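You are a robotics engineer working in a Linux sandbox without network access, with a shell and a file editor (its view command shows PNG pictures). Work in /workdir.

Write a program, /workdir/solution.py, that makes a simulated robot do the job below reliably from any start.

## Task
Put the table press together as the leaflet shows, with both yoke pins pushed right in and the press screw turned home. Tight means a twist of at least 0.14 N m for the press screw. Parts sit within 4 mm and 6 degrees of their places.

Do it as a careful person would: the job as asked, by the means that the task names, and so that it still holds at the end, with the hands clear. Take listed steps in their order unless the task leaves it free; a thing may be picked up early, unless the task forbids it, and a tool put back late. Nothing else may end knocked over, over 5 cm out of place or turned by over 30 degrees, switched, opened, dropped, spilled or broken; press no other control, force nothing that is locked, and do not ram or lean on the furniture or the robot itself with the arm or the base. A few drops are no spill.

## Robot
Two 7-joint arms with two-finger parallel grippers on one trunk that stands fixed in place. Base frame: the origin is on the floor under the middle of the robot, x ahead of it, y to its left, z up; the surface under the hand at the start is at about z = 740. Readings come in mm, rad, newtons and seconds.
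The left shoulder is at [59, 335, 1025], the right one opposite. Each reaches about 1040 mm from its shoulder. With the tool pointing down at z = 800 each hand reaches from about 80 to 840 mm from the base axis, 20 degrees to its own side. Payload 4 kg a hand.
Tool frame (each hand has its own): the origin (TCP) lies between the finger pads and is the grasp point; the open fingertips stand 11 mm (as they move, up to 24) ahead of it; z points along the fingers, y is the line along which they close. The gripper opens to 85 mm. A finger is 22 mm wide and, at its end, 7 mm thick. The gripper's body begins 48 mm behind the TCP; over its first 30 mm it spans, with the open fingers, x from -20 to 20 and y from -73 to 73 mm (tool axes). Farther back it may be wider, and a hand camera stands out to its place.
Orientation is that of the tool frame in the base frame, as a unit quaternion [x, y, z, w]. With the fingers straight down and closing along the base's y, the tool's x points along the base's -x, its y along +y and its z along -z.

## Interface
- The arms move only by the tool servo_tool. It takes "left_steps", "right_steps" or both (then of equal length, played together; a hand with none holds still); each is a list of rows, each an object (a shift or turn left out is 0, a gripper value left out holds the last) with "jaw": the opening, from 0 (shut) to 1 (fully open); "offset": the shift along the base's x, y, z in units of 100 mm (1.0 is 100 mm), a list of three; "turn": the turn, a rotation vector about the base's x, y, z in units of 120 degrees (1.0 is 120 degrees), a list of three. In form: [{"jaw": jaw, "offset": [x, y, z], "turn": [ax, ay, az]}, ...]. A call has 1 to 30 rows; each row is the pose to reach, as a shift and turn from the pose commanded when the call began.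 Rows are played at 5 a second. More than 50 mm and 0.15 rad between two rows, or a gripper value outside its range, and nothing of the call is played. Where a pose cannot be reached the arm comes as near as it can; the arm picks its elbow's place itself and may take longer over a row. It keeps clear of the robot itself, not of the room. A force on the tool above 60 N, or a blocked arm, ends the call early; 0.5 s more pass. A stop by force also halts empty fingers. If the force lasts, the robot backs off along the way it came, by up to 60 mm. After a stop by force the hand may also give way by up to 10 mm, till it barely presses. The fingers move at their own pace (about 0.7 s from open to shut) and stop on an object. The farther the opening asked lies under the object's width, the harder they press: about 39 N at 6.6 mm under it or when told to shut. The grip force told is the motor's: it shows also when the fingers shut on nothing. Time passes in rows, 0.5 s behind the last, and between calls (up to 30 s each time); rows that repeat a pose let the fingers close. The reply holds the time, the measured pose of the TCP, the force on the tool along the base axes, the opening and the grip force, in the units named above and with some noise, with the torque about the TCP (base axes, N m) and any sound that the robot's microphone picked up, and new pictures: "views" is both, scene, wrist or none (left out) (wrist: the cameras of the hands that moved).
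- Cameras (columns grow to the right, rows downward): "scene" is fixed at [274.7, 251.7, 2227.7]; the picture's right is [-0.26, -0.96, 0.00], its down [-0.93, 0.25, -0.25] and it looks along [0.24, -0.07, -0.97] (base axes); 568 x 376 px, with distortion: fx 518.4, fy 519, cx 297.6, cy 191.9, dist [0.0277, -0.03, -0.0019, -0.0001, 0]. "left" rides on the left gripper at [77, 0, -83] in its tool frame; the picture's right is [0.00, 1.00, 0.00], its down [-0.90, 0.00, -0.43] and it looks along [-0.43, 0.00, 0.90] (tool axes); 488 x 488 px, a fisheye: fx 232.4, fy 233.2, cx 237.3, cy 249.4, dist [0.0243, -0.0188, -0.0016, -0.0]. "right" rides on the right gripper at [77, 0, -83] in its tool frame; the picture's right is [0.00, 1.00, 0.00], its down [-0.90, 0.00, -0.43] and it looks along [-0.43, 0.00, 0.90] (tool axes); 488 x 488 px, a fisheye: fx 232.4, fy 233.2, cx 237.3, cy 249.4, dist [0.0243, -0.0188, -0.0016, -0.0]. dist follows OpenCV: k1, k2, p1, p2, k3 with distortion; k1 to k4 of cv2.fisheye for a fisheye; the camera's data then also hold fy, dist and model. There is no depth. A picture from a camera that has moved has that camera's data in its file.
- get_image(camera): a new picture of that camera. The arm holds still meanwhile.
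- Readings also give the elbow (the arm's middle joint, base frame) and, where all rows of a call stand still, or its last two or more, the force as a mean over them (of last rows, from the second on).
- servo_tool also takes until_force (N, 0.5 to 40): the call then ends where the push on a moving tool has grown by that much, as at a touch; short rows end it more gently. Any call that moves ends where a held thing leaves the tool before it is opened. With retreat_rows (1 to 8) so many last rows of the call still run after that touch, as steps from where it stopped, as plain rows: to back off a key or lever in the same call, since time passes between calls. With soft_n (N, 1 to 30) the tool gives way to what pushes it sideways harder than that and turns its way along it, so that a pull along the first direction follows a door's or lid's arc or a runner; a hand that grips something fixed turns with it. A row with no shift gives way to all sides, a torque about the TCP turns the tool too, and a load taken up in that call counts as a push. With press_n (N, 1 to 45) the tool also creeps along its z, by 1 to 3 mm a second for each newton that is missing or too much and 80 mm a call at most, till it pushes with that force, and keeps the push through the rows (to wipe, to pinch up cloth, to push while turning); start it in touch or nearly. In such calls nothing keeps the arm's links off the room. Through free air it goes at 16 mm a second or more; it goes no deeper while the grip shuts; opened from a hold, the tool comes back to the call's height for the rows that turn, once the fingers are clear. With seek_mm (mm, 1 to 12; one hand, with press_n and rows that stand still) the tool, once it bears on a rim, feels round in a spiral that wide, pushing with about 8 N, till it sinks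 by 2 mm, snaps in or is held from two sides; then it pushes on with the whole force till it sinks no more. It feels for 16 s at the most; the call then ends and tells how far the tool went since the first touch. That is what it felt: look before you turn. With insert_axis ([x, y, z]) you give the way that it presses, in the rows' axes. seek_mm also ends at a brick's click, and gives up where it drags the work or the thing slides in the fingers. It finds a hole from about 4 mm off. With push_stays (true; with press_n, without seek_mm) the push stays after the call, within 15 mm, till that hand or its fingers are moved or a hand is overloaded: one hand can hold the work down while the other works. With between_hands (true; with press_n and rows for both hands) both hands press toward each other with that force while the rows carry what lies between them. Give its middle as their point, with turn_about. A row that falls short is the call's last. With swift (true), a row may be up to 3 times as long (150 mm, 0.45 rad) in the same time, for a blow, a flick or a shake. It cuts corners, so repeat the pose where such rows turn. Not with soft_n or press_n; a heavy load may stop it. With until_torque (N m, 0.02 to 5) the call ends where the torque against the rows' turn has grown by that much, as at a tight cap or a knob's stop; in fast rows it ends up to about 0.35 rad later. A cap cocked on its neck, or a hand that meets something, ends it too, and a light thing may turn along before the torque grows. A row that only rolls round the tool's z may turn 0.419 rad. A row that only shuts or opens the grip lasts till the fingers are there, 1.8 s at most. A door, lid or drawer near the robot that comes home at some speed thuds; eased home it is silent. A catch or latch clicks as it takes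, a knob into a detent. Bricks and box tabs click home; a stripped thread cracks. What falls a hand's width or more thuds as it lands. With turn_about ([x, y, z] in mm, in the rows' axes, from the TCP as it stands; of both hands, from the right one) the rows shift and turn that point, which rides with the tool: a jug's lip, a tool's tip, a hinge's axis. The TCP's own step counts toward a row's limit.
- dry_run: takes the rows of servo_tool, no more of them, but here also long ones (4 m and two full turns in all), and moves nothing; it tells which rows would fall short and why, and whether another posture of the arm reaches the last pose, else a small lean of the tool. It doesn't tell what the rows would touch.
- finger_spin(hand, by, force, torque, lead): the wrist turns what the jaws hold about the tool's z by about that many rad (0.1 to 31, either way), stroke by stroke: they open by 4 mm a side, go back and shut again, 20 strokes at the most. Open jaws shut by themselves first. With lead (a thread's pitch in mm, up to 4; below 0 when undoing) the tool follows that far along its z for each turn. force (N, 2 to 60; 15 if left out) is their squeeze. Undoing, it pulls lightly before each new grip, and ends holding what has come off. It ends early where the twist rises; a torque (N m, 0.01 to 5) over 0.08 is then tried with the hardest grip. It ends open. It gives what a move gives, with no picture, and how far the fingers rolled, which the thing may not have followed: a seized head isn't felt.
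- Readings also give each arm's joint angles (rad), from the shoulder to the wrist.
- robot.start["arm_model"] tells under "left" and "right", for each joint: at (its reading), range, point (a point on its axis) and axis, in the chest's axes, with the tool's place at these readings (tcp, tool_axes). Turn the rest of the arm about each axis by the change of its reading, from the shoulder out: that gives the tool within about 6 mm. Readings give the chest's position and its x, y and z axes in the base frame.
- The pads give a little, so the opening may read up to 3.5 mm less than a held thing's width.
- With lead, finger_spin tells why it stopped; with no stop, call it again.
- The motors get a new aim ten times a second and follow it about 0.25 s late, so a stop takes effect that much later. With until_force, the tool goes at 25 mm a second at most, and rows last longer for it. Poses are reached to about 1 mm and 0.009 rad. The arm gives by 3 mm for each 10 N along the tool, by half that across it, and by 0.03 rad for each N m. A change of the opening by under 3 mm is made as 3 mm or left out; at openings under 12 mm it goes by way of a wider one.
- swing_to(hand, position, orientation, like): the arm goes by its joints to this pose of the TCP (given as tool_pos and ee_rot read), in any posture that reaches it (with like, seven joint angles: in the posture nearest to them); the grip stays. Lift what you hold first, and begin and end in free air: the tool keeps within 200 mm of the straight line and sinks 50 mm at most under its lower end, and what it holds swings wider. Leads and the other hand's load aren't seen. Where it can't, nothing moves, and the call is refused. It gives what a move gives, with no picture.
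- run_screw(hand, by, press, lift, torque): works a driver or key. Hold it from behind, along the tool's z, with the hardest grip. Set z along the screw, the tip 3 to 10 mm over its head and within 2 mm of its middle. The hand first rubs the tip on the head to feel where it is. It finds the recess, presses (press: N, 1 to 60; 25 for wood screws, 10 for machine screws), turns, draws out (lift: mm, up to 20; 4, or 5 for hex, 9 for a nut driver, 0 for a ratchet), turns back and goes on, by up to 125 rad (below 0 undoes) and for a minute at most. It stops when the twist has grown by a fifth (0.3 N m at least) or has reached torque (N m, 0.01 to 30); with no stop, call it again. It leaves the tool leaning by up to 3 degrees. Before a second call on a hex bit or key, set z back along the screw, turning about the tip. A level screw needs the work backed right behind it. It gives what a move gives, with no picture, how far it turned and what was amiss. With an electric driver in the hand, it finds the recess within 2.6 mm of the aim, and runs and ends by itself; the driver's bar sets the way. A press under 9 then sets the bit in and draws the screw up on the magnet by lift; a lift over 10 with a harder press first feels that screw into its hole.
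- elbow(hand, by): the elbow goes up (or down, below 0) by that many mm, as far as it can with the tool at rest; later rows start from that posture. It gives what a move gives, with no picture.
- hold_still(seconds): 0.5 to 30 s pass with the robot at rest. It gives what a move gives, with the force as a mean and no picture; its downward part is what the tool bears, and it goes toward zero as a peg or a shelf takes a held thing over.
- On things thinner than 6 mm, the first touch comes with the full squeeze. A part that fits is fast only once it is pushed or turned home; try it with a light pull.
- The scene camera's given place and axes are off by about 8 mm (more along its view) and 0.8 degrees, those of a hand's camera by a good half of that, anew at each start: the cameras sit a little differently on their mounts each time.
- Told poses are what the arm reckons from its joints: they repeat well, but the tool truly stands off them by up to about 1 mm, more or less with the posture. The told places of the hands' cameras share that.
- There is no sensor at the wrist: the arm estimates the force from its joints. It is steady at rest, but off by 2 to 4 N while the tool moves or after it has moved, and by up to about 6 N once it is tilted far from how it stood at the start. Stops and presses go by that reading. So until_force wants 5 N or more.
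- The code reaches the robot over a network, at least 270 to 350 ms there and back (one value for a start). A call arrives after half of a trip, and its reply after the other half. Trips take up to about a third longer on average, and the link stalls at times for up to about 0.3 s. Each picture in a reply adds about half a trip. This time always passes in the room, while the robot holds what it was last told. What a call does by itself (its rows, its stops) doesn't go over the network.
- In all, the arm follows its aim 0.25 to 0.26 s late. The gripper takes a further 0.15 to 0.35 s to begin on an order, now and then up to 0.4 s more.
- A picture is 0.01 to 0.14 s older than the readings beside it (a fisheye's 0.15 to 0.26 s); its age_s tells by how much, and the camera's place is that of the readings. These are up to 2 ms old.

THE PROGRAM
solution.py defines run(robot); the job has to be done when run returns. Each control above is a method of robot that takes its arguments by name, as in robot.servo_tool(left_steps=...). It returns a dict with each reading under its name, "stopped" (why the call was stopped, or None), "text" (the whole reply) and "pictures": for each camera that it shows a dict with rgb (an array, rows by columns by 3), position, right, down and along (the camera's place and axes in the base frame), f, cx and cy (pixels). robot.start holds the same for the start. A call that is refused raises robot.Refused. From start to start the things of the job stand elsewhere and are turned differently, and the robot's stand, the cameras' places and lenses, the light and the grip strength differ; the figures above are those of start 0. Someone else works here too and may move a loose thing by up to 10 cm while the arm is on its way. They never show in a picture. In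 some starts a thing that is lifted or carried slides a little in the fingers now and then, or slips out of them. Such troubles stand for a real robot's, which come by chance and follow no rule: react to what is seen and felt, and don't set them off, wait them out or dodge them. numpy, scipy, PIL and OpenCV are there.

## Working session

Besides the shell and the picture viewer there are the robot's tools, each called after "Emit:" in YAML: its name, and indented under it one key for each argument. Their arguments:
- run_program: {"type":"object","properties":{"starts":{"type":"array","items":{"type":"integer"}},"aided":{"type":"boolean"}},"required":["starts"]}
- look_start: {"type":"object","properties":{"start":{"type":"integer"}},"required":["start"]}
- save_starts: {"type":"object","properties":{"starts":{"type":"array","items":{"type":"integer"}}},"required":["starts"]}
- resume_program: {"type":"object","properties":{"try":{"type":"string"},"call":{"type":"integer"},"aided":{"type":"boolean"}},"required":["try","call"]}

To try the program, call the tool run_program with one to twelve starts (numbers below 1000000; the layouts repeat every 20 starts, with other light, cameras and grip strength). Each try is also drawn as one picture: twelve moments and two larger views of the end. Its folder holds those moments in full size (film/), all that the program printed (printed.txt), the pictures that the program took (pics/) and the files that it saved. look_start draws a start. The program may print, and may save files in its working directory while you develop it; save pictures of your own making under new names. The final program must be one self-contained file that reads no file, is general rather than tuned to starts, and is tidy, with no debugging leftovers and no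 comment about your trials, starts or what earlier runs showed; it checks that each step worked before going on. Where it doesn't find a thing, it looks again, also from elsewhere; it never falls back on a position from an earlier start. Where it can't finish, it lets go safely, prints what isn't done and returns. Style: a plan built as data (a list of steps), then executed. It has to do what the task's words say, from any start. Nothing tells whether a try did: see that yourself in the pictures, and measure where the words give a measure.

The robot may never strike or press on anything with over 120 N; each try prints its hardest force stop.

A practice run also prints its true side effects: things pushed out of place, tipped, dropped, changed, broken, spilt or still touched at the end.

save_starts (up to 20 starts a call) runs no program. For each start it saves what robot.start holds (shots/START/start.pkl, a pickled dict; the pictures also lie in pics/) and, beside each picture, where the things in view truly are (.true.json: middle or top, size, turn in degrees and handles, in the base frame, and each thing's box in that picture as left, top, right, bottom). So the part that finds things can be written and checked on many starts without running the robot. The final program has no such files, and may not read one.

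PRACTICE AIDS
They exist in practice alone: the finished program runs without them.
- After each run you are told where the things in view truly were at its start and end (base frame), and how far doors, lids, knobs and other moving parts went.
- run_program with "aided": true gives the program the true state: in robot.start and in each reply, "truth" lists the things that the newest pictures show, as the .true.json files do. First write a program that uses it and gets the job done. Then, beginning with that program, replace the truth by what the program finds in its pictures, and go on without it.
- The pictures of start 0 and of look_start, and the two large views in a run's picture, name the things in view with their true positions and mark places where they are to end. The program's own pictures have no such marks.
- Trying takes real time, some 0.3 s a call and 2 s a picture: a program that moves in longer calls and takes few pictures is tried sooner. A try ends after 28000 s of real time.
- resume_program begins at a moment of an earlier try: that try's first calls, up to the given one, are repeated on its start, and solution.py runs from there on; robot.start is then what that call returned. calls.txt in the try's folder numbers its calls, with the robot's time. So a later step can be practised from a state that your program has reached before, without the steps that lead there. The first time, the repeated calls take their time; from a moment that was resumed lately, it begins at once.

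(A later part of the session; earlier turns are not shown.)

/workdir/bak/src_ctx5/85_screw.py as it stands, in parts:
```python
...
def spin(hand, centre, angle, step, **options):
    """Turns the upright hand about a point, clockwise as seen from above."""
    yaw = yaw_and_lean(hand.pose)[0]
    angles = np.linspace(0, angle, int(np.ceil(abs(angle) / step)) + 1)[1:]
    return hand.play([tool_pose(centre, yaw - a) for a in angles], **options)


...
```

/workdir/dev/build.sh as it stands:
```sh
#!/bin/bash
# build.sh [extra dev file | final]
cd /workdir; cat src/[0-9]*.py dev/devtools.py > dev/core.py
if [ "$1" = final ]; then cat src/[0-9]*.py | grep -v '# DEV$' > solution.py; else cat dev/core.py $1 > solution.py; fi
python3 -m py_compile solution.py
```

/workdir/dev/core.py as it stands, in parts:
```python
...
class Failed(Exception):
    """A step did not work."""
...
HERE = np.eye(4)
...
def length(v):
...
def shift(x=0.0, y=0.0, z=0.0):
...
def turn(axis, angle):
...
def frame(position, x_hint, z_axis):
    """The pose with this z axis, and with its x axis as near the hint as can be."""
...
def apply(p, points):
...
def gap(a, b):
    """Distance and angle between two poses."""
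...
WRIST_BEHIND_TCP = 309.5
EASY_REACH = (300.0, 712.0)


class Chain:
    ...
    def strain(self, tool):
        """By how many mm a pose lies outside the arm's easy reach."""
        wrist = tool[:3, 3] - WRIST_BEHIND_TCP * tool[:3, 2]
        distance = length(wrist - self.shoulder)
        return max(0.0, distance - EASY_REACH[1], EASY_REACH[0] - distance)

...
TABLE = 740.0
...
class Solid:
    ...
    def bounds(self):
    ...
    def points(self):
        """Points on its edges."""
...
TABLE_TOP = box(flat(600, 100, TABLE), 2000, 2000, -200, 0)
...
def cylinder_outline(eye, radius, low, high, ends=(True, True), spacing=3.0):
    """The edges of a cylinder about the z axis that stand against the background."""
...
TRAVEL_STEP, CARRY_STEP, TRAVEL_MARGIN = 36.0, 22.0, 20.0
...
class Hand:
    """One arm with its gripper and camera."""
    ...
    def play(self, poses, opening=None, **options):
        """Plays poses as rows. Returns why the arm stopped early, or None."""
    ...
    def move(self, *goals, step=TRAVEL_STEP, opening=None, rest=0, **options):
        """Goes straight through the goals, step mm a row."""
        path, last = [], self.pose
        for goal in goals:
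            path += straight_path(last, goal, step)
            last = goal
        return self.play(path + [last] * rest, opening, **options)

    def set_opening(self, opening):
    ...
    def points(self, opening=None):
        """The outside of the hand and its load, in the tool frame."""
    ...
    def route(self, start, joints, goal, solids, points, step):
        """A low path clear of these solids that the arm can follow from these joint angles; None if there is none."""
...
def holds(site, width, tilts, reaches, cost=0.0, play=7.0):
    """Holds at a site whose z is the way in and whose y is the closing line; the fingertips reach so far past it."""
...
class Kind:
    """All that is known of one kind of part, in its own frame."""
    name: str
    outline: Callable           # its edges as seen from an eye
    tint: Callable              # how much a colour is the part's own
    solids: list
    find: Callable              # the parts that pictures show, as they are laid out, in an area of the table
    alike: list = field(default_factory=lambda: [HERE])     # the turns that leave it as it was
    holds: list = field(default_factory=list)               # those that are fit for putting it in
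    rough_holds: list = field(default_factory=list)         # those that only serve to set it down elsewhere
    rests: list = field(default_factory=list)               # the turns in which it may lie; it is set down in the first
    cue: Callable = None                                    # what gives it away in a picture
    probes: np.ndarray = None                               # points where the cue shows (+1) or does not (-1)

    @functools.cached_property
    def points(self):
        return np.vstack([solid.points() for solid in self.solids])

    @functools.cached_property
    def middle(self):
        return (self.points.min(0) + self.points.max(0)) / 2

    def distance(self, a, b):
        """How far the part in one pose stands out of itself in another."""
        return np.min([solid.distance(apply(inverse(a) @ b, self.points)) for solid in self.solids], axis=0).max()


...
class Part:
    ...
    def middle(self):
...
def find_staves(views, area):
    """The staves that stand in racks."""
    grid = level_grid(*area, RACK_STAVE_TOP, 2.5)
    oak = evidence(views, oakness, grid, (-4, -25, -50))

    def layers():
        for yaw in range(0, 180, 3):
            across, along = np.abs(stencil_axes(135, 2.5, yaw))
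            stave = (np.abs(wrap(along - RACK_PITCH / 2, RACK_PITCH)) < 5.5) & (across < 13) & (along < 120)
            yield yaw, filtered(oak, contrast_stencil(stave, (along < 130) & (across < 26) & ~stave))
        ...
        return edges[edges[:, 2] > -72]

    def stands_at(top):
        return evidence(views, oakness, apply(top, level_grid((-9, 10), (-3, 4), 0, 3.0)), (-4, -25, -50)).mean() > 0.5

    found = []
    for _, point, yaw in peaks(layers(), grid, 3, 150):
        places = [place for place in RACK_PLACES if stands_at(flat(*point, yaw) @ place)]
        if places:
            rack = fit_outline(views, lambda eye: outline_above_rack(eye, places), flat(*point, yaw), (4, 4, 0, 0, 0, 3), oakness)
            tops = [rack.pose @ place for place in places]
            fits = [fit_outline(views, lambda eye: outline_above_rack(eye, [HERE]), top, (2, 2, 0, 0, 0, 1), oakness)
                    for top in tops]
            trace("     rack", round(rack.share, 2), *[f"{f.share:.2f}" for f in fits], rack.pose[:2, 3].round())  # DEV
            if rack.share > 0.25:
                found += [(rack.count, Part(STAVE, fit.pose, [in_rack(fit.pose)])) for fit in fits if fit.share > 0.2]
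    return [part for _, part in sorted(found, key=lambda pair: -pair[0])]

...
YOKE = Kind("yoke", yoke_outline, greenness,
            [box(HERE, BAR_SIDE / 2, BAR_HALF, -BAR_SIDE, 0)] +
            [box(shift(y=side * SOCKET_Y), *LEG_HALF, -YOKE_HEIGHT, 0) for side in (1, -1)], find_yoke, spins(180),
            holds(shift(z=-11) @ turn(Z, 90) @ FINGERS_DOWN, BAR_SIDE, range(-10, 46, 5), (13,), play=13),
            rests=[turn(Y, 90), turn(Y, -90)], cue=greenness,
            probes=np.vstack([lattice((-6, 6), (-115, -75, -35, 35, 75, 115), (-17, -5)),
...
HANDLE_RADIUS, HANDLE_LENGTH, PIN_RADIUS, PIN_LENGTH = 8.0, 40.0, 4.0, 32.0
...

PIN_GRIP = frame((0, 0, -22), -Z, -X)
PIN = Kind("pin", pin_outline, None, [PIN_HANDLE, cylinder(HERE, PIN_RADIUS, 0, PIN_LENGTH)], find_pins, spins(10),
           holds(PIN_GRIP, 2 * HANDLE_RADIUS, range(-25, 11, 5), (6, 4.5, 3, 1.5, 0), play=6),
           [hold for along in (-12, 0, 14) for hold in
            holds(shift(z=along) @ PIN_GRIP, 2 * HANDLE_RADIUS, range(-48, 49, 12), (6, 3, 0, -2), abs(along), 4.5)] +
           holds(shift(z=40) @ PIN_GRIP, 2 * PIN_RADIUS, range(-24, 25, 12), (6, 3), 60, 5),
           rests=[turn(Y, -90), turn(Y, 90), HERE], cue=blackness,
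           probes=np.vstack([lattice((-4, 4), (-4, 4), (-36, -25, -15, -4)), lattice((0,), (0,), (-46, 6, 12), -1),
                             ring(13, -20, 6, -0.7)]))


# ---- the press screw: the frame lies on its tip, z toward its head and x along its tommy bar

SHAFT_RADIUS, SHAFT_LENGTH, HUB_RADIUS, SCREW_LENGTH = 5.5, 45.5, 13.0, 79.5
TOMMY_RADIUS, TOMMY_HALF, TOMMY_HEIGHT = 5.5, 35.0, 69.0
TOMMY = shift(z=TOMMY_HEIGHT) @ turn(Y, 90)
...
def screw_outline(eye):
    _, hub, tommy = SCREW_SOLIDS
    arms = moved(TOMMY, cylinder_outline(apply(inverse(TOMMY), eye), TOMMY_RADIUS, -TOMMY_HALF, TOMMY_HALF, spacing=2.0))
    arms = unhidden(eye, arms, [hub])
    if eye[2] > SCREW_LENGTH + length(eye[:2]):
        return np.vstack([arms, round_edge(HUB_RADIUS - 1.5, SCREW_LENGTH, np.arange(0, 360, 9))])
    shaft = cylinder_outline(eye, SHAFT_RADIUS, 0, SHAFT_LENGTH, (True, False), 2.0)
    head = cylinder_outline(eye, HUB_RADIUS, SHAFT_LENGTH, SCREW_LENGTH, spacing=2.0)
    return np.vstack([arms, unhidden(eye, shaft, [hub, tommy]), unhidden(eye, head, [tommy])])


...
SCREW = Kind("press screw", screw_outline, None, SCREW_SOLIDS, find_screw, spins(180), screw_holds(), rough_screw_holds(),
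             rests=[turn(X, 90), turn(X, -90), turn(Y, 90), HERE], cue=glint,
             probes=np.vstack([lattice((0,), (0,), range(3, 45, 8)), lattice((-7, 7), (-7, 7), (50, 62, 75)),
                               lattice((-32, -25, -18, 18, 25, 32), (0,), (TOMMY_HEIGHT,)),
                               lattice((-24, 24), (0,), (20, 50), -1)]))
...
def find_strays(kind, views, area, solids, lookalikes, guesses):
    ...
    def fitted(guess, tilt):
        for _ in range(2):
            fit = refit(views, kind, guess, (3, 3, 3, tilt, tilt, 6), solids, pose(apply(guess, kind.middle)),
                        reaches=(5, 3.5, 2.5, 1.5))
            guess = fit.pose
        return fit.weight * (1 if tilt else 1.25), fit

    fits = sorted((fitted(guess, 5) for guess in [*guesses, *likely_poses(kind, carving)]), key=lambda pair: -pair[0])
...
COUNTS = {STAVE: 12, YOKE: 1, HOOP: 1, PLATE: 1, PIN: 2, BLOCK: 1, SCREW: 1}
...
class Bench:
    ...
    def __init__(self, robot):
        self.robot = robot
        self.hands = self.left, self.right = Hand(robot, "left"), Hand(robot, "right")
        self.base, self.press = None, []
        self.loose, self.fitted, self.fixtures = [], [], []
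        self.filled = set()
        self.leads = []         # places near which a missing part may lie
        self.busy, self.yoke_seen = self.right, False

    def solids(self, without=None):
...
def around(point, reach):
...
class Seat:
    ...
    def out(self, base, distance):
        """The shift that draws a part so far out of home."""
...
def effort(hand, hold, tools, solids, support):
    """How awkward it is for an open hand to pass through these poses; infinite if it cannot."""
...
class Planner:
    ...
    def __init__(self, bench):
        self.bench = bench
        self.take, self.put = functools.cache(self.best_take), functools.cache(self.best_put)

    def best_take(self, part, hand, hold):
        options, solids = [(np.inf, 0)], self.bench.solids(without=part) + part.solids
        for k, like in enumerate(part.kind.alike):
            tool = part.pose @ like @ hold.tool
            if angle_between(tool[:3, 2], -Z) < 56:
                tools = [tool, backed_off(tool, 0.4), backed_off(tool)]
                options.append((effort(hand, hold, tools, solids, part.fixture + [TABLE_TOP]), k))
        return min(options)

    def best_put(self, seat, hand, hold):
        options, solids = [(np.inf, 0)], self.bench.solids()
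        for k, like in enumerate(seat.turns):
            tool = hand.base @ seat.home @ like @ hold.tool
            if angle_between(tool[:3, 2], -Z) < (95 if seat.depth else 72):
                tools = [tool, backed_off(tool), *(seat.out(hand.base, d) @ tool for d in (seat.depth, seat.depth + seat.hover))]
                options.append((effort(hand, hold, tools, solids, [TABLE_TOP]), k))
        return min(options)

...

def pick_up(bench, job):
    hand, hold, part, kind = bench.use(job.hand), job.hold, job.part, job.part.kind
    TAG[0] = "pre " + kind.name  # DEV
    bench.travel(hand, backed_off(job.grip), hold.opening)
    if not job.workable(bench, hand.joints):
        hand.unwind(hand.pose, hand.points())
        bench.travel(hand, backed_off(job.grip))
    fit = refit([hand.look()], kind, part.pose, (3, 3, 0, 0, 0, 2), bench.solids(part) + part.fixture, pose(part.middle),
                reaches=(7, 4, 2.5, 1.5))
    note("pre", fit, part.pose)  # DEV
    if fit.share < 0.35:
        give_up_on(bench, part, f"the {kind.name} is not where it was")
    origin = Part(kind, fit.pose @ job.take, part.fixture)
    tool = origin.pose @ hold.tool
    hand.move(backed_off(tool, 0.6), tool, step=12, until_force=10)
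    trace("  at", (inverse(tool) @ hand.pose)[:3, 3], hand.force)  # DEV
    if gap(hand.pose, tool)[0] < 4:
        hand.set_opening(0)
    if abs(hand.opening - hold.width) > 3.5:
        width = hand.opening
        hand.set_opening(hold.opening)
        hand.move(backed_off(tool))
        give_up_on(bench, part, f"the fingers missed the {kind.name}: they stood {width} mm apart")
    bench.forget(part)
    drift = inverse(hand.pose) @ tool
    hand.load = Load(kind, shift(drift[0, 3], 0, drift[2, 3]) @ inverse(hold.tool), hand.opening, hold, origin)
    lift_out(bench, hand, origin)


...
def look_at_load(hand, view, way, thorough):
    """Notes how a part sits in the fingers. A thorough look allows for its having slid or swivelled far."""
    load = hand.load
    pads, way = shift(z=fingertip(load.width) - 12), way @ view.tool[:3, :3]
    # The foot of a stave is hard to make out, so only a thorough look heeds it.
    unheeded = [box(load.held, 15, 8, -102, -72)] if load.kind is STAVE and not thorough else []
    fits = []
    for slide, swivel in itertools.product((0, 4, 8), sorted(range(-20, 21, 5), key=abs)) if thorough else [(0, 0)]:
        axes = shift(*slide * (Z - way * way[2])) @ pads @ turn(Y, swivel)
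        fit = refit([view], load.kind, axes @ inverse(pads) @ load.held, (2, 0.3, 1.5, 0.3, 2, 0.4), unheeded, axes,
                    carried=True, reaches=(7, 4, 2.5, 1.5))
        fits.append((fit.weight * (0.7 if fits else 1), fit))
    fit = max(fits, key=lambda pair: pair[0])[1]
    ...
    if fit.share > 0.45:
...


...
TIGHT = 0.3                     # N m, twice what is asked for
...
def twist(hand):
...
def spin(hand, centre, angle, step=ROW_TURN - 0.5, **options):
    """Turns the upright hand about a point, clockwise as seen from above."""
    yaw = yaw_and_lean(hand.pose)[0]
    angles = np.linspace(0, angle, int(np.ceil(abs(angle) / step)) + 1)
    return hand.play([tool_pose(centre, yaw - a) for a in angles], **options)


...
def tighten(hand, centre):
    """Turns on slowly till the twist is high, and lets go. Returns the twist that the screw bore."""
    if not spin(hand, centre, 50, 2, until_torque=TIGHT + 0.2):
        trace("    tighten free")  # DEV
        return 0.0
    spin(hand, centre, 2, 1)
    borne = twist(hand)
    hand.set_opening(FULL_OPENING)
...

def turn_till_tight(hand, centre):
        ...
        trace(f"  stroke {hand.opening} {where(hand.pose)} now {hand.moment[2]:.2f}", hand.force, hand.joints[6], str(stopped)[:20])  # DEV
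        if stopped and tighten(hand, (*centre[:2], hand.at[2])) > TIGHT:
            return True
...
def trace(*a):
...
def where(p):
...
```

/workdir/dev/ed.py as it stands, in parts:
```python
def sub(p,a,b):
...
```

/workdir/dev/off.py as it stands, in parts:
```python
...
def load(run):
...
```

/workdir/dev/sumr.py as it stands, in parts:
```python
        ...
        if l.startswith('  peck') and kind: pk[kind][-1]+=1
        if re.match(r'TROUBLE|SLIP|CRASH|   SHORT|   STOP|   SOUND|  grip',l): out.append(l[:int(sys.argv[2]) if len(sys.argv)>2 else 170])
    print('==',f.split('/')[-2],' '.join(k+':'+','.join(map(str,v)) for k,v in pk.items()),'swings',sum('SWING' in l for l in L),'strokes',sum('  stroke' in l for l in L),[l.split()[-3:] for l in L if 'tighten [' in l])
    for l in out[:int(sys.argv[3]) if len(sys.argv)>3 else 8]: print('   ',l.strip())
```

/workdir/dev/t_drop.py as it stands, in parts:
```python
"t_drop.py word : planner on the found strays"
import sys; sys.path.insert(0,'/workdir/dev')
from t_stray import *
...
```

View /workdir/v/a.png

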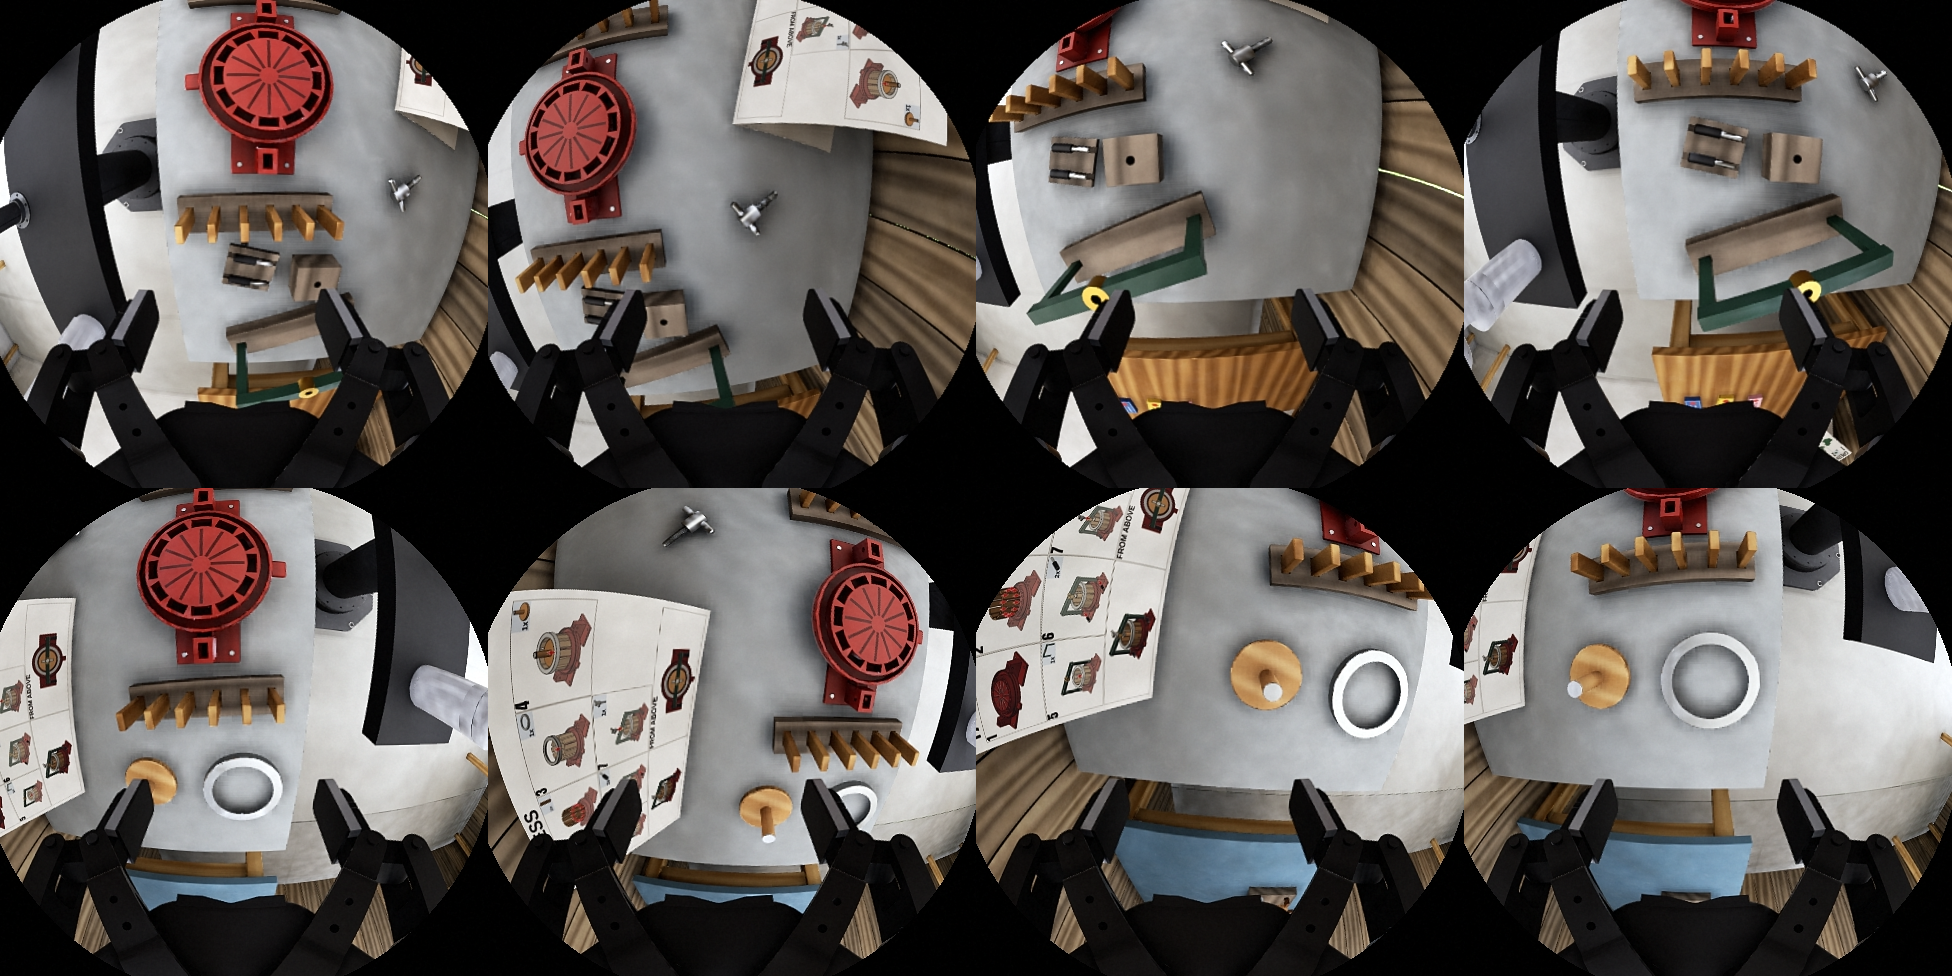

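```bash
cd /workdir; cat dev/ed.py; cat > /tmp/e.py <<'E'
import sys; sys.path.insert(0,'/workdir/dev')
from ed import *
sub('20_chain','''EASY_REACH = (300.0, 712.0)
''','''EASY_REACH = (300.0, 712.0)
OTHER_ARM = 230.0               # how far the wrist keeps from the other shoulder
''')
sub('20_chain','''        return max(0.0, distance - EASY_REACH[1], EASY_REACH[0] - distance)''',
'''        return max(0.0, distance - EASY_REACH[1], EASY_REACH[0] - distance,
                   OTHER_ARM - length((wrist - self.shoulder * (1, -1, 1))[:2]))''')
sub('40_hand','''        """Goes straight through the goals, step mm a row."""
''','''        """Goes straight through the goals, step mm a row. Returns why the arm stopped early, or None."""
''')
sub('40_hand','''        return self.play(path + [last] * rest, opening, **options)
''','''        stopped = self.play(path + [last] * rest, opening, **options)
        if not stopped and gap(self.pose, last)[0] > 15:
            raise Failed(f"the {self.name} arm cannot follow to {last[:3, 3].round()}")
        return stopped
''')
sub('60_parts','''    probes: np.ndarray = None                               # points where the cue shows (+1) or does not (-1)
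''','''    probes: np.ndarray = None                               # points where the cue shows (+1) or does not (-1)
    swivel: float = 2.0                                     # how far it usually turns between the fingers
''')
sub('60_parts','''SHAFT_RADIUS, SHAFT_LENGTH, HUB_RADIUS, SCREW_LENGTH = 5.5,''','''SHAFT_RADIUS, SHAFT_LENGTH, HUB_RADIUS, SCREW_LENGTH = 5.8,''')
sub('60_parts','''cylinder_outline(eye, SHAFT_RADIUS, 0, SHAFT_LENGTH, (True, False), 2.0)
    head = cylinder_outline(eye, HUB_RADIUS, SHAFT_LENGTH, SCREW_LENGTH, spacing=2.0)''','''cylinder_outline(eye, SHAFT_RADIUS, 0.8, SHAFT_LENGTH, (True, False), 2.0)
    head = cylinder_outline(eye, HUB_RADIUS, SHAFT_LENGTH, SCREW_LENGTH - 1.2, spacing=2.0)''')
sub('60_parts','''             rests=[turn(X, 90), turn(X, -90), turn(Y, 90), HERE], cue=glint,''','''             rests=[turn(X, 90), turn(X, -90), turn(Y, 90), HERE], cue=glint, swivel=0.25,''')
sub('80_fit','''(2, 0.3, 1.5, 0.3, 2, 0.4), unheeded, axes,
                    carried=True,''','''(2, 0.3, 1.5, 0.3, load.kind.swivel, 0.4),
                    unheeded, axes, carried=True,''')
sub('80_fit','if fit.share < 0.35:','if fit.share < 0.3:')
sub('60_parts','''    """The staves that stand in racks."""''','''    """The staves that stand in racks, as long as there are three or more in each."""''')
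sub('60_parts','''        if places:
            rack =''','''        if len(places) >= 3:
            rack =''')
sub('85_screw','''    angles = np.linspace(0, angle, int(np.ceil(abs(angle) / step)) + 1)
''','''    angles = np.linspace(0, angle, int(np.ceil(abs(angle) / step)) + 1)[1:]
''')
sub('85_screw','''    if not spin(hand, centre, 50, 2, until_torque=TIGHT + 0.2):
        trace("    tighten free")  # DEV
        return 0.0
    spin(hand, centre, 2, 1)
    borne''','''    if twist(hand) < 2 * TIGHT:
        if not spin(hand, centre, 50, 2, until_torque=TIGHT + 0.2):
            trace("    tighten free")  # DEV
            return 0.0
        spin(hand, centre, 2, 1)
    borne''')
sub('85_screw','''        if stopped and tighten(hand''','''        if (stopped or hand.opening > 2 * HUB_RADIUS + 2) and tighten(hand''')
sub('70_bench','''        self.leads = []         # places near which a missing part may lie
''','''        self.leads = []         # places near which a missing part may lie
        self.tried = []         # each hand with the poses in which it has taken or put a part
''')
sub('75_jobs','''    def best_take(self, part, hand, hold):
        options, solids = [(np.inf, 0)], self.bench.solids(without=part) + part.solids
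''','''    def staleness(self, hand, tool):
        """What has been tried before, and has not worked, is less likely to."""
        return 40 * sum(other is hand and np.less(gap(tool, tried), 15).all() for other, tried in self.bench.tried)

    def best_take(self, part, hand, hold):
        options, (solids, support) = [(np.inf, 0)], self.around(part)
''')
sub('75_jobs','''options.append((effort(hand, hold, tools, solids, part.fixture + [TABLE_TOP]), k))''','''options.append((effort(hand, hold, tools, solids, support) + self.staleness(hand, tool), k))''')
sub('75_jobs','''options.append((effort(hand, hold, tools, solids, [TABLE_TOP]), k))''','''options.append((effort(hand, hold, tools, solids, [TABLE_TOP]) + self.staleness(hand, tool), k))''')
sub('75_jobs','''        self.take, self.put = functools.cache(self.best_take), functools.cache(self.best_put)
''','''        self.around, self.take, self.put = map(functools.cache, (self.surroundings, self.best_take, self.best_put))

    def surroundings(self, part):
        """What the fingers keep clear of when they take a part, and what they may come close to as it lies on it."""
        solids = self.bench.solids(without=part)
        return (part.solids + [solid for solid in solids if solid.bounds[1, 2] >= part.middle[2]],
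                part.fixture + [solid for solid in solids if solid.bounds[1, 2] < part.middle[2]] + [TABLE_TOP])
''')
sub('80_fit','''        pick_up(bench, job)
        if job.seat in seats:''','''        bench.tried += [(job.hand, job.grip), (job.hand, job.home @ job.hold.tool)]
        pick_up(bench, job)
        if job.seat in seats:''')
sub('60_parts','''PIN_GRIP = frame((0, 0, -22), -Z, -X)
''','''PIN_GRIP = frame((0, 0, -22), -Z, -X)


def rough_pin_holds():
    """By the handle at a slant, by the shaft, or from end to end."""
    found = holds(shift(z=40) @ PIN_GRIP, 2 * PIN_RADIUS, range(-24, 25, 12), (6, 3), 60, 5)
    for along in (-12, 0, 14):
        found += holds(shift(z=along) @ PIN_GRIP, 2 * HANDLE_RADIUS, range(-48, 49, 12), (6, 3, 0, -2), abs(along), 4.5)
    for aside, side in itertools.product((0, 7, -7), (Y, -Y)):
        found += holds(frame((0, aside, (PIN_LENGTH - HANDLE_LENGTH) / 2), side, -X), PIN_LENGTH + HANDLE_LENGTH, (0,),
                       (6, 3), 80 + abs(aside), 6)
    return found


''')
sub('60_parts','''           holds(PIN_GRIP, 2 * HANDLE_RADIUS, range(-25, 11, 5), (6, 4.5, 3, 1.5, 0), play=6),
           [hold for along in (-12, 0, 14) for hold in
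            holds(shift(z=along) @ PIN_GRIP, 2 * HANDLE_RADIUS, range(-48, 49, 12), (6, 3, 0, -2), abs(along), 4.5)] +
           holds(shift(z=40) @ PIN_GRIP, 2 * PIN_RADIUS, range(-24, 25, 12), (6, 3), 60, 5),
''','''           holds(PIN_GRIP, 2 * HANDLE_RADIUS, range(-25, 11, 5), (6, 5, 4, 3, 2), play=6), rough_pin_holds(),
''')
sub('65_stray','''            guess = fit.pose
        return fit.weight * (1 if tilt else 1.25), fit
''','''            guess = shift(z=max(0.0, TABLE - apply(fit.pose, kind.points)[:, 2].min())) @ fit.pose
        return fit.weight * (1 if tilt else 1.25), replace(fit, pose=guess)
''')
E
python3 /tmp/e.py && dev/build.sh; cat dev/t_plan.py dev/t_drop.py
```

```text
def sub(p,a,b):
    p='/workdir/src/'+p if not p.startswith('/') else p
    s=open(p).read(); assert s.count(a)==1,(p,s.count(a),a); open(p,'w').write(s.replace(a,b))
def between(p,a,z,b):
    "replace from the start of a up to the start of z (z None: to the end)"
    p='/workdir/src/'+p if not p.startswith('/') else p
    s=open(p).read(); assert s.count(a)==1,(p,s.count(a),a); i=s.index(a); j=len(s) if z is None else s.index(z,i+1)
    open(p,'w').write(s[:i]+b+s[j:])
import sys; sys.path.insert(0,'/workdir/dev')
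from off import *
class Rb: pass
def bench_of(L):
    f=f'/tmp/bench{L}.pkl'
    r=Rb(); r.start=pickle.load(open(f'/workdir/shots/{L}/start.pkl','rb')); B=Bench(r)
    import os
    if os.path.exists(f): restore(B,pickle.load(open(f,'rb'))); return B
    vs,H=load(SURVEYS[L])
    for h in B.hands: h.base=H[h.name]['base']
    B.base=B.right.base; B.press=[s.moved(B.base) for s in BASE_SOLIDS+LEAFLET]; y=B.base[1,3]
    for h in (B.right,B.left):
        B.take_stock([v for v in vs if v.name=='survey' and v.hand==h.name],(WORK_AREA[0], sorted((y - h.side * 70, y + h.side * 900))),list(COUNTS))
    pickle.dump(state(B),open(f,'wb')); return B
if __name__=='__main__':
  for L in map(int,sys.argv[1:]):
    QUIET[0]=True; t=time.time(); B=bench_of(L); out=[f"{L} t{time.time()-t:.0f} missing { {k.name:B.missing(k) for k in COUNTS if B.missing(k)} }"]
    for st in PLAN:
        if st.action is not fit_part: continue
        kind,seats=st.arguments; t=time.time()
        if not B.of_kind(kind): out.append('\n   NONE '+kind.name); continue
        S=[s for s in seats if s not in B.filled]
        try:
            j=Planner(B).next_job(kind,S)
            if j.seat not in S:
                out.append(f'\n  DETOUR {kind.name} {j.hand.name} c{j.cost:.0f} {where(j.grip)} -> {where(j.home@j.hold.tool)}'); B.forget(j.part); B.loose.append(Part(kind,j.home)); j=Planner(B).next_job(kind,S)
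        except Failed: out.append('\n   NOJOB '+kind.name); continue
        a=j.part.pose@j.take@j.hold.tool; p=j.hand.base@j.seat.home@j.put@j.hold.tool
        if kind is STAVE: out.append(f"{j.hand.name[0]}{j.hold.cost:.0f}"+(f"({time.time()-t:.0f}s)" if time.time()-t>4 else ""))
        else: out.append(f"| {kind.name[-5:]} {j.hand.name[0]} c{j.hold.cost:.0f} {angle_between(a[:3,2],-Z):.0f}/{angle_between(p[:3,2],-Z):.0f} a{j.hand.awkwardness(a):.0f}/{j.hand.awkwardness(p):.0f} {time.time()-t:.0f}s")
        B.forget(j.part); B.fitted.append(Part(kind,j.hand.base@j.seat.home@j.put)); B.filled.add(j.seat); B.busy=j.hand
    print(*out,flush=True)
"t_drop.py word : planner on the found strays"
import sys; sys.path.insert(0,'/workdir/dev')
from t_stray import *
QUIET[0]=True; SEEN=[]
word=sys.argv[1]; R=pickle.load(open(f'/tmp/stray_{word}.pkl','rb'))
for name,B,kind,V,at,T in cases(word,list(map(int,sys.argv[2:]))):
    if name not in R or R[name][0][3]>5: continue
    part=Part(kind,R[name][0][0]); t=time.time()
    B.loose=[p for p in B.loose if p.kind is not kind or p.fixture and length(p.middle-part.middle)>10]+[part]
    seats=[s.arguments[1] for s in PLAN if s.arguments and s.arguments[0] is kind][0]
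    if kind is STAVE:
        full=[s for s in seats[::2] if length(apply(B.base@s.home,(0,0,-50))-part.middle)>62]
        B.fitted=[Part(STAVE,B.base@s.home) for s in full]; seats=[s for s in seats if s not in full]
    if any(length(part.middle-m)<5 for m in SEEN): continue
    SEEN.append(part.middle)
    P=Planner(B); j=P.job_for([part],seats); how=j and ('direct' if j.seat in seats else 'detour up %s'%j.home[2,:3].round())
    print(name,(part.middle-B.base[:3,3]*(1,1,0)).round(),'axes z',part.pose[2,:3].round(2),f'{time.time()-t:.0f}s',
      (f"{how} {j.hand.name[0]} c{j.cost:.0f} h{j.hold.cost:.0f} w{j.hold.width:.0f} p{j.hold.play} {angle_between(j.grip[:3,2],-Z):.0f}/{angle_between((j.home@j.hold.tool)[:3,2],-Z):.0f}" if j else 'NONE takes %d'%sum(P.take(part,h,o)[0]<np.inf for h in B.hands for o in kind.holds+kind.rough_holds)),flush=True)Traceback (most recent call last):
  File "/tmp/e.py", line 3, in <module>
    sub('20_chain','''EASY_REACH = (300.0, 712.0)
    ~~~^^^^^^^^^^^^^^^^^^^^^^^^^^^^^^^^^^^^^^^^^^
    ''','''EASY_REACH = (300.0, 712.0)
    ^^^^^^^^^^^^^^^^^^^^^^^^^^^^^^^^^^
    OTHER_ARM = 230.0               # how far the wrist keeps from the other shoulder
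    ^^^^^^^^^^^^^^^^^^^^^^^^^^^^^^^^^^^^^^^^^^^^^^^^^^^^^^^^^^^^^^^^^^^^^^^^^^^^^^^^^
    ''')
    ^^^^
  File "/workdir/dev/ed.py", line 3, in sub
    s=open(p).read(); assert s.count(a)==1,(p,s.count(a),a); open(p,'w').write(s.replace(a,b))
      ~~~~^^^
FileNotFoundError: [Errno 2] No such file or directory: '/workdir/src/20_chain'
```

```bash
cd /workdir; sed -i "s|p='/workdir/src/'+p if not p.startswith('/') else p|p='/workdir/src/'+p.replace('.py','')+'.py' if not p.startswith('/') else p|" dev/ed.py; python3 /tmp/e.py && dev/build.sh && export OMP_NUM_THREADS=1 && (python3 dev/t_drop.py pin > /tmp/p1.txt & python3 dev/t_plan.py 0 1 2 3 4 5 6 7 8 9 > /tmp/p2.txt; wait; cat /tmp/p1.txt; cut -d'|' -f2- /tmp/p2.txt)
```

```text
20.1 [ -31. -264.  744.] axes z [0.94 0.34 0.  ] 1s NONE takes 0
21.1 [-140.    3.  748.] axes z [ 1. -0. -0.] 1s direct l c55 h6 w16 p6 15/15
22.4 [ -92. -211.  771.] axes z [ 0.94 -0.34  0.  ] 2s direct r c38 h0 w16 p6 0/0
23.1 [ -15. -228.  745.] axes z [-1. -0.  0.] 16s detour up [ 1. -0.  0.] l c235 h93 w72 p6 0/10
25.1 [-134.  -78.  747.] axes z [-1. -0.  0.] 2s direct l c36 h0 w16 p6 0/0
26.1 [ -19. -274.  748.] axes z [1. 0. 0.] 12s detour up [1. 0. 0.] l c169 h80 w72 p6 10/0
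26.4 [ -52. -153.  747.] axes z [1. 0. 0.] 2s direct r c44 h0 w16 p6 0/0
28.4 [ -71. -314.  757.] axes z [ 0.98 -0.17  0.  ] 1s direct r c43 h4 w16 p6 0/0
29.4 [ -48. -247.  749.] axes z [-0.45 -0.19 -0.87] 1s direct r c74 h8 w16 p6 41/20
31.1 [  -6. -240.  748.] axes z [-0.98 -0.17  0.  ] 13s detour up [1. 0. 0.] l c193 h86 w72 p6 20/0
31.4 [  -3. -258.  746.] axes z [0.94 0.34 0.  ] 1s NONE takes 0
33.1 [ -21. -297.  760.] axes z [0.98 0.17 0.  ] 2s direct l c51 h0 w16 p6 0/0
33.4 [ -36. -289.  759.] axes z [-0.98  0.17 -0.  ] 1s direct r c38 h0 w16 p6 0/0
35.1 [ -63. -241.  748.] axes z [0.98 0.17 0.  ] 17s detour up [1. 0. 0.] l c101 h12 w16 p4.5 20/0
35.4 [ -88. -151.  771.] axes z [0.66 0.13 0.74] 15s detour up [1. 0. 0.] r c119 h13 w16 p4.5 24/24
 hoop l c0 0/0 a0/0 1s | plate l c3 10/10 a0/0 1s | yoke r c4 15/15 a0/0 1s | pin l c6 0/20 a0/1 3s | pin l c9 10/22 a0/23 1s | screw r c6 20/20 a0/0 0s
 hoop l c0 0/0 a0/0 1s | plate l c0 0/0 a0/0 1s | yoke r c2 5/5 a0/0 0s | pin l c2 0/20 a0/0 3s | pin l c2 0/30 a0/30 1s | screw r c3 10/10 a0/0 0s
 hoop l c0 0/0 a0/0 1s | plate l c0 0/0 a0/0 1s | yoke r c0 0/0 a0/0 0s | pin l c2 0/20 a0/0 2s | pin l c2 0/20 a0/13 1s | screw r c0 0/0 a0/0 0s
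 hoop l c0 0/0 a0/0 1s | plate l c6 20/20 a0/0 1s | yoke r c6 20/20 a0/0 0s | pin r c2 0/20 a12/0 2s | pin l c2 0/20 a0/30 1s | screw r c41 21/70 a0/0 1s
 hoop l c0 0/0 a0/0 1s | plate l c0 0/0 a0/0 1s | yoke r c4 15/15 a0/0 0s | pin l c2 0/20 a0/37 2s | pin l c2 0/30 a0/4 2s | screw r c61 20/90 a0/2 1s
 hoop l c0 0/0 a0/0 1s | plate l c0 0/0 a0/0 1s | yoke r c0 0/0 a0/0 1s | pin r c2 0/20 a8/0 2s | pin l c4 0/30 a0/16 1s | screw r c0 0/0 a0/0 0s
 hoop l c0 0/0 a0/0 1s | plate l c0 0/0 a0/0 1s | yoke r c4 15/15 a0/0 0s | pin r c2 0/20 a0/0 2s | pin l c2 0/30 a3/38 1s | screw l c61 17/90 a0/0 1s
 hoop l c0 0/0 a0/0 1s | plate l c3 10/10 a0/0 1s | yoke r c6 20/20 a0/0 0s | pin r c2 0/20 a0/0 2s | pin l c2 0/30 a14/31 1s | screw l c41 20/70 a0/0 1s
 hoop l c0 0/0 a0/0 1s | plate l c0 0/0 a0/0 1s 
 pin l c6 5/21 a0/0 3s | pin r c12 15/25 a2/0 1s | screw r c38 14/80 a0/0 1s
 hoop l c0 0/0 a0/0 1s | plate l c0 0/0 a0/0 1s | yoke r c0 1/0 a0/0 0s | pin r c2 0/20 a0/0 2s | pin l c2 0/40 a0/14 1s | screw r c32 11/80 a0/0 1s
```

```bash
cd /workdir; export OMP_NUM_THREADS=1; grep -A1 "^8 " /tmp/p2.txt; cat dev/t_stray.py; cat /tmp/show.py
```

```text
8 t0 missing {'yoke': 1} r0 r0 r0 r0 r0 r0 l0 l0 l0 l0 l0 l0 | hoop l c0 0/0 a0/0 1s | plate l c0 0/0 a0/0 1s 
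   NONE yoke | pin l c6 5/21 a0/0 3s | pin r c12 15/25 a2/0 1s | screw r c38 14/80 a0/0 1s
"t_stray.py kindword [starts]: the stray finder on the drop pictures"
import sys; sys.path.insert(0,'/workdir/dev')
from off import *
class Rb: pass
def cases(word,starts=None,batch='021'):
    for d in sorted(glob.glob(f'/workdir/runs/{batch}_*')):
        r=d.split('/')[-1]; n=int(r.split('start')[1])
        if starts and n not in starts: continue
        vs,H=load(r); P=pickle.load(open(d+'/log.pkl','rb'))['points']
        for p in P:
            if p['step'].startswith('drop') and p['step'].endswith(word):
                rb=Rb(); rb.start=pickle.load(open(f'/workdir/shots/{n%20}/start.pkl','rb')); B=Bench(rb); restore(B,p['state'])
                B.fixtures=[s for s in B.fixtures if not s.round]
                low=lambda ss:[box(on_table(s.pose),25,26,0,24) if tuple(s.half)==(25,26,15) else s for s in ss]
                B.fixtures=low(B.fixtures)
                for q in B.loose: q.fixture=low(q.fixture)
                V=[v for v in vs if v.name==p['step']]
                if not V: continue
                T={}
                for v in V:
                    t=v.truth.get('things') or []
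                    for x in (t['things'] if isinstance(t,dict) else t): T[x['name'],tuple(np.round(np.array(x['centre'])/6))]=x
                kind=[k for k in COUNTS if k.name.endswith(word)][0]
                yield f"{n}.{p['step'].split()[1]}",B,kind,V,p['at'],[x for x in T.values() if x['name'].endswith(word)]
if __name__=='__main__':
  QUIET[0]=True; ims=[]; res={}
  for name,B,kind,V,at,T in cases(sys.argv[1],list(map(int,sys.argv[2:]))):
    t=time.time(); area=at[:2,None]+[-200,200]
    T=[x for x in T if not any(length(p.middle-x['centre'])<25 and x['tilt']<10+80*(kind is PIN) for p in B.of_kind(kind))]
    solids=[s for s in B.solids() if s is not UNSEEN]
    like=[s for p in B.loose+B.fitted if p.kind.cue is kind.cue for s in p.solids]
    F=find_strays(kind,V,B.on_table(area),solids,like,[])
    def err(f): return min([length(apply(f.pose,kind.middle)-x['centre']) for x in T],default=999)
    print(name,f"{time.time()-t:.0f}s",[x['tilt'] for x in T][:3],'|',*[f"{f.crisp:.2f}/{f.count} e{err(f):.0f}" for f in F[:2]],F[0].pose[2,:3].round(2),flush=True)
    res[name]=[(f.pose,f.share,f.count,err(f)) for f in F]
    v=max(V,key=lambda v:v.shows(apply(F[0].pose,kind.points)).mean())
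    im=draw(v,[(F[0].pose,kind.outline)],k=2,box=130 if kind is not YOKE else 250); im=cv2.resize(im,(260,260),interpolation=cv2.INTER_AREA); cv2.putText(im,name,(5,20),0,.6,(255,255,0),2); ims.append(im)
  save(f'/workdir/v/s_{sys.argv[1]}.png',mont(ims,6)); pickle.dump(res,open(f'/tmp/stray_{sys.argv[1]}.pkl','wb'))
import sys; sys.path.insert(0,'/workdir/dev')
from t_stray import *
QUIET[0]=True; word=sys.argv[1]; want=sys.argv[2:]
R=pickle.load(open(f'/tmp/stray_{word}.pkl','rb')); ims=[]
for name,B,kind,V,at,T in cases(word,[int(float(w)) for w in want]):
    if name not in want: continue
    p=R[name][0][0]; mid=apply(p,kind.middle)
    print(name,[(t['centre'],t['tilt'],t['foot_top_z']) for t in T if length(mid-t['centre'])<15][:1])
    sol=B.solids()
    v=max(V,key=lambda v:len(unhidden(v.eye,apply(p,kind.points)[v.shows(apply(p,kind.points))],sol))-0.05*length(v.eye-mid))
    im=draw(v,[(p,kind.outline)],k=2,box=170); cv2.putText(im,name,(5,20),0,.7,(255,255,0),2); ims.append(im)
save('/workdir/v/a.png',mont(ims,5))
```

```bash
cd /workdir; cat > dev/inject.py <<'E'


# ---- dev harness: let go of some parts in mid-carry, and go on after a step that fails
DROP_ODDS = {"stave": 1.0, "hoop": 0.5, "pressing plate": 0.4, "pin": 1.0, "press screw": 0.4}
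_rng, _todo, _count = [None], {}, {}
_travel = Hand.travel
def _dropping(self, goal, solids, opening=None):
    if _rng[0] is None:
        r = _rng[0] = np.random.default_rng(int(abs(self.robot.start["left_tool_pos"][0] * 1000 + self.robot.start["pictures"]["left"]["f"] * 1000)))
        for name, p in DROP_ODDS.items():
            if r.random() < p: _todo[name] = int(r.integers({"stave": 12, "pin": 2}.get(name, 1)))
        trace("DROPS", _todo)
    if self.load and not hasattr(self.load, "counted"):
        self.load.counted = True; name = self.load.kind.name
        _count[name] = _count.get(name, -1) + 1
        if _todo.get(name) == _count[name]:
            path = self.route(self.pose, self.joints, goal, solids, self.points(), CARRY_STEP)
            if path:
                self.play(path[:int(_rng[0].integers(1, len(path) + 1))])
                trace("INJECT", name, where(self.pose))
                self.set_opening(self.load.width + 14)
                self.set_opening(0)
    return _travel(self, goal, solids, opening)
Hand.travel = _dropping
_carry_out = carry_out
def carry_out(bench, step):
    ok = _carry_out(bench, step)
    if not ok:
        trace("GAVEUP", step.name); print("GAVE UP", step.name); bench.leads = []
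        if step.arguments and step.arguments[0] is not YOKE and step.arguments[0] is not SCREW:
            COUNTS[step.arguments[0]] -= 1
            return True
    return ok
E
python3 - <<'E'
import sys; sys.path.insert(0,'/workdir/dev')
from ed import *
sub('/workdir/dev/sumr.py',"r'TROUBLE|SLIP|CRASH|   SHORT|   STOP|   SOUND|  grip'","r'TROUBLE|SLIP|CRASH|   SHORT|   STOP(?!.*held thing)|  grip|DETOUR|GAVEUP|  stray found'")
sub('/workdir/dev/sumr.py',"out.append(l[:int(sys.argv[2]) if len(sys.argv)>2 else 170])","out.append(re.sub(r'TROUBLE .*?(in a slot|the staves|inside|sockets|right in|the nut|home|closely at the press screw) ','T ',l)[:int(sys.argv[2]) if len(sys.argv)>2 else 170])")
sub('/workdir/dev/sumr.py',"    print('=='","    out=[l for i,l in enumerate(out) if (i==0 or l!=out[i-1]) and 'slipped out' not in l]\n    print('=='")
sub('/workdir/dev/sumr.py',"[l.split()[-3:] for l in L if 'tighten [' in l])","'free',sum('tighten free' in l for l in L),[l.split()[-3::2] for l in L if 'tighten [' in l][:4])")
E
dev/build.sh dev/inject.py
```

```text
(no output)
```

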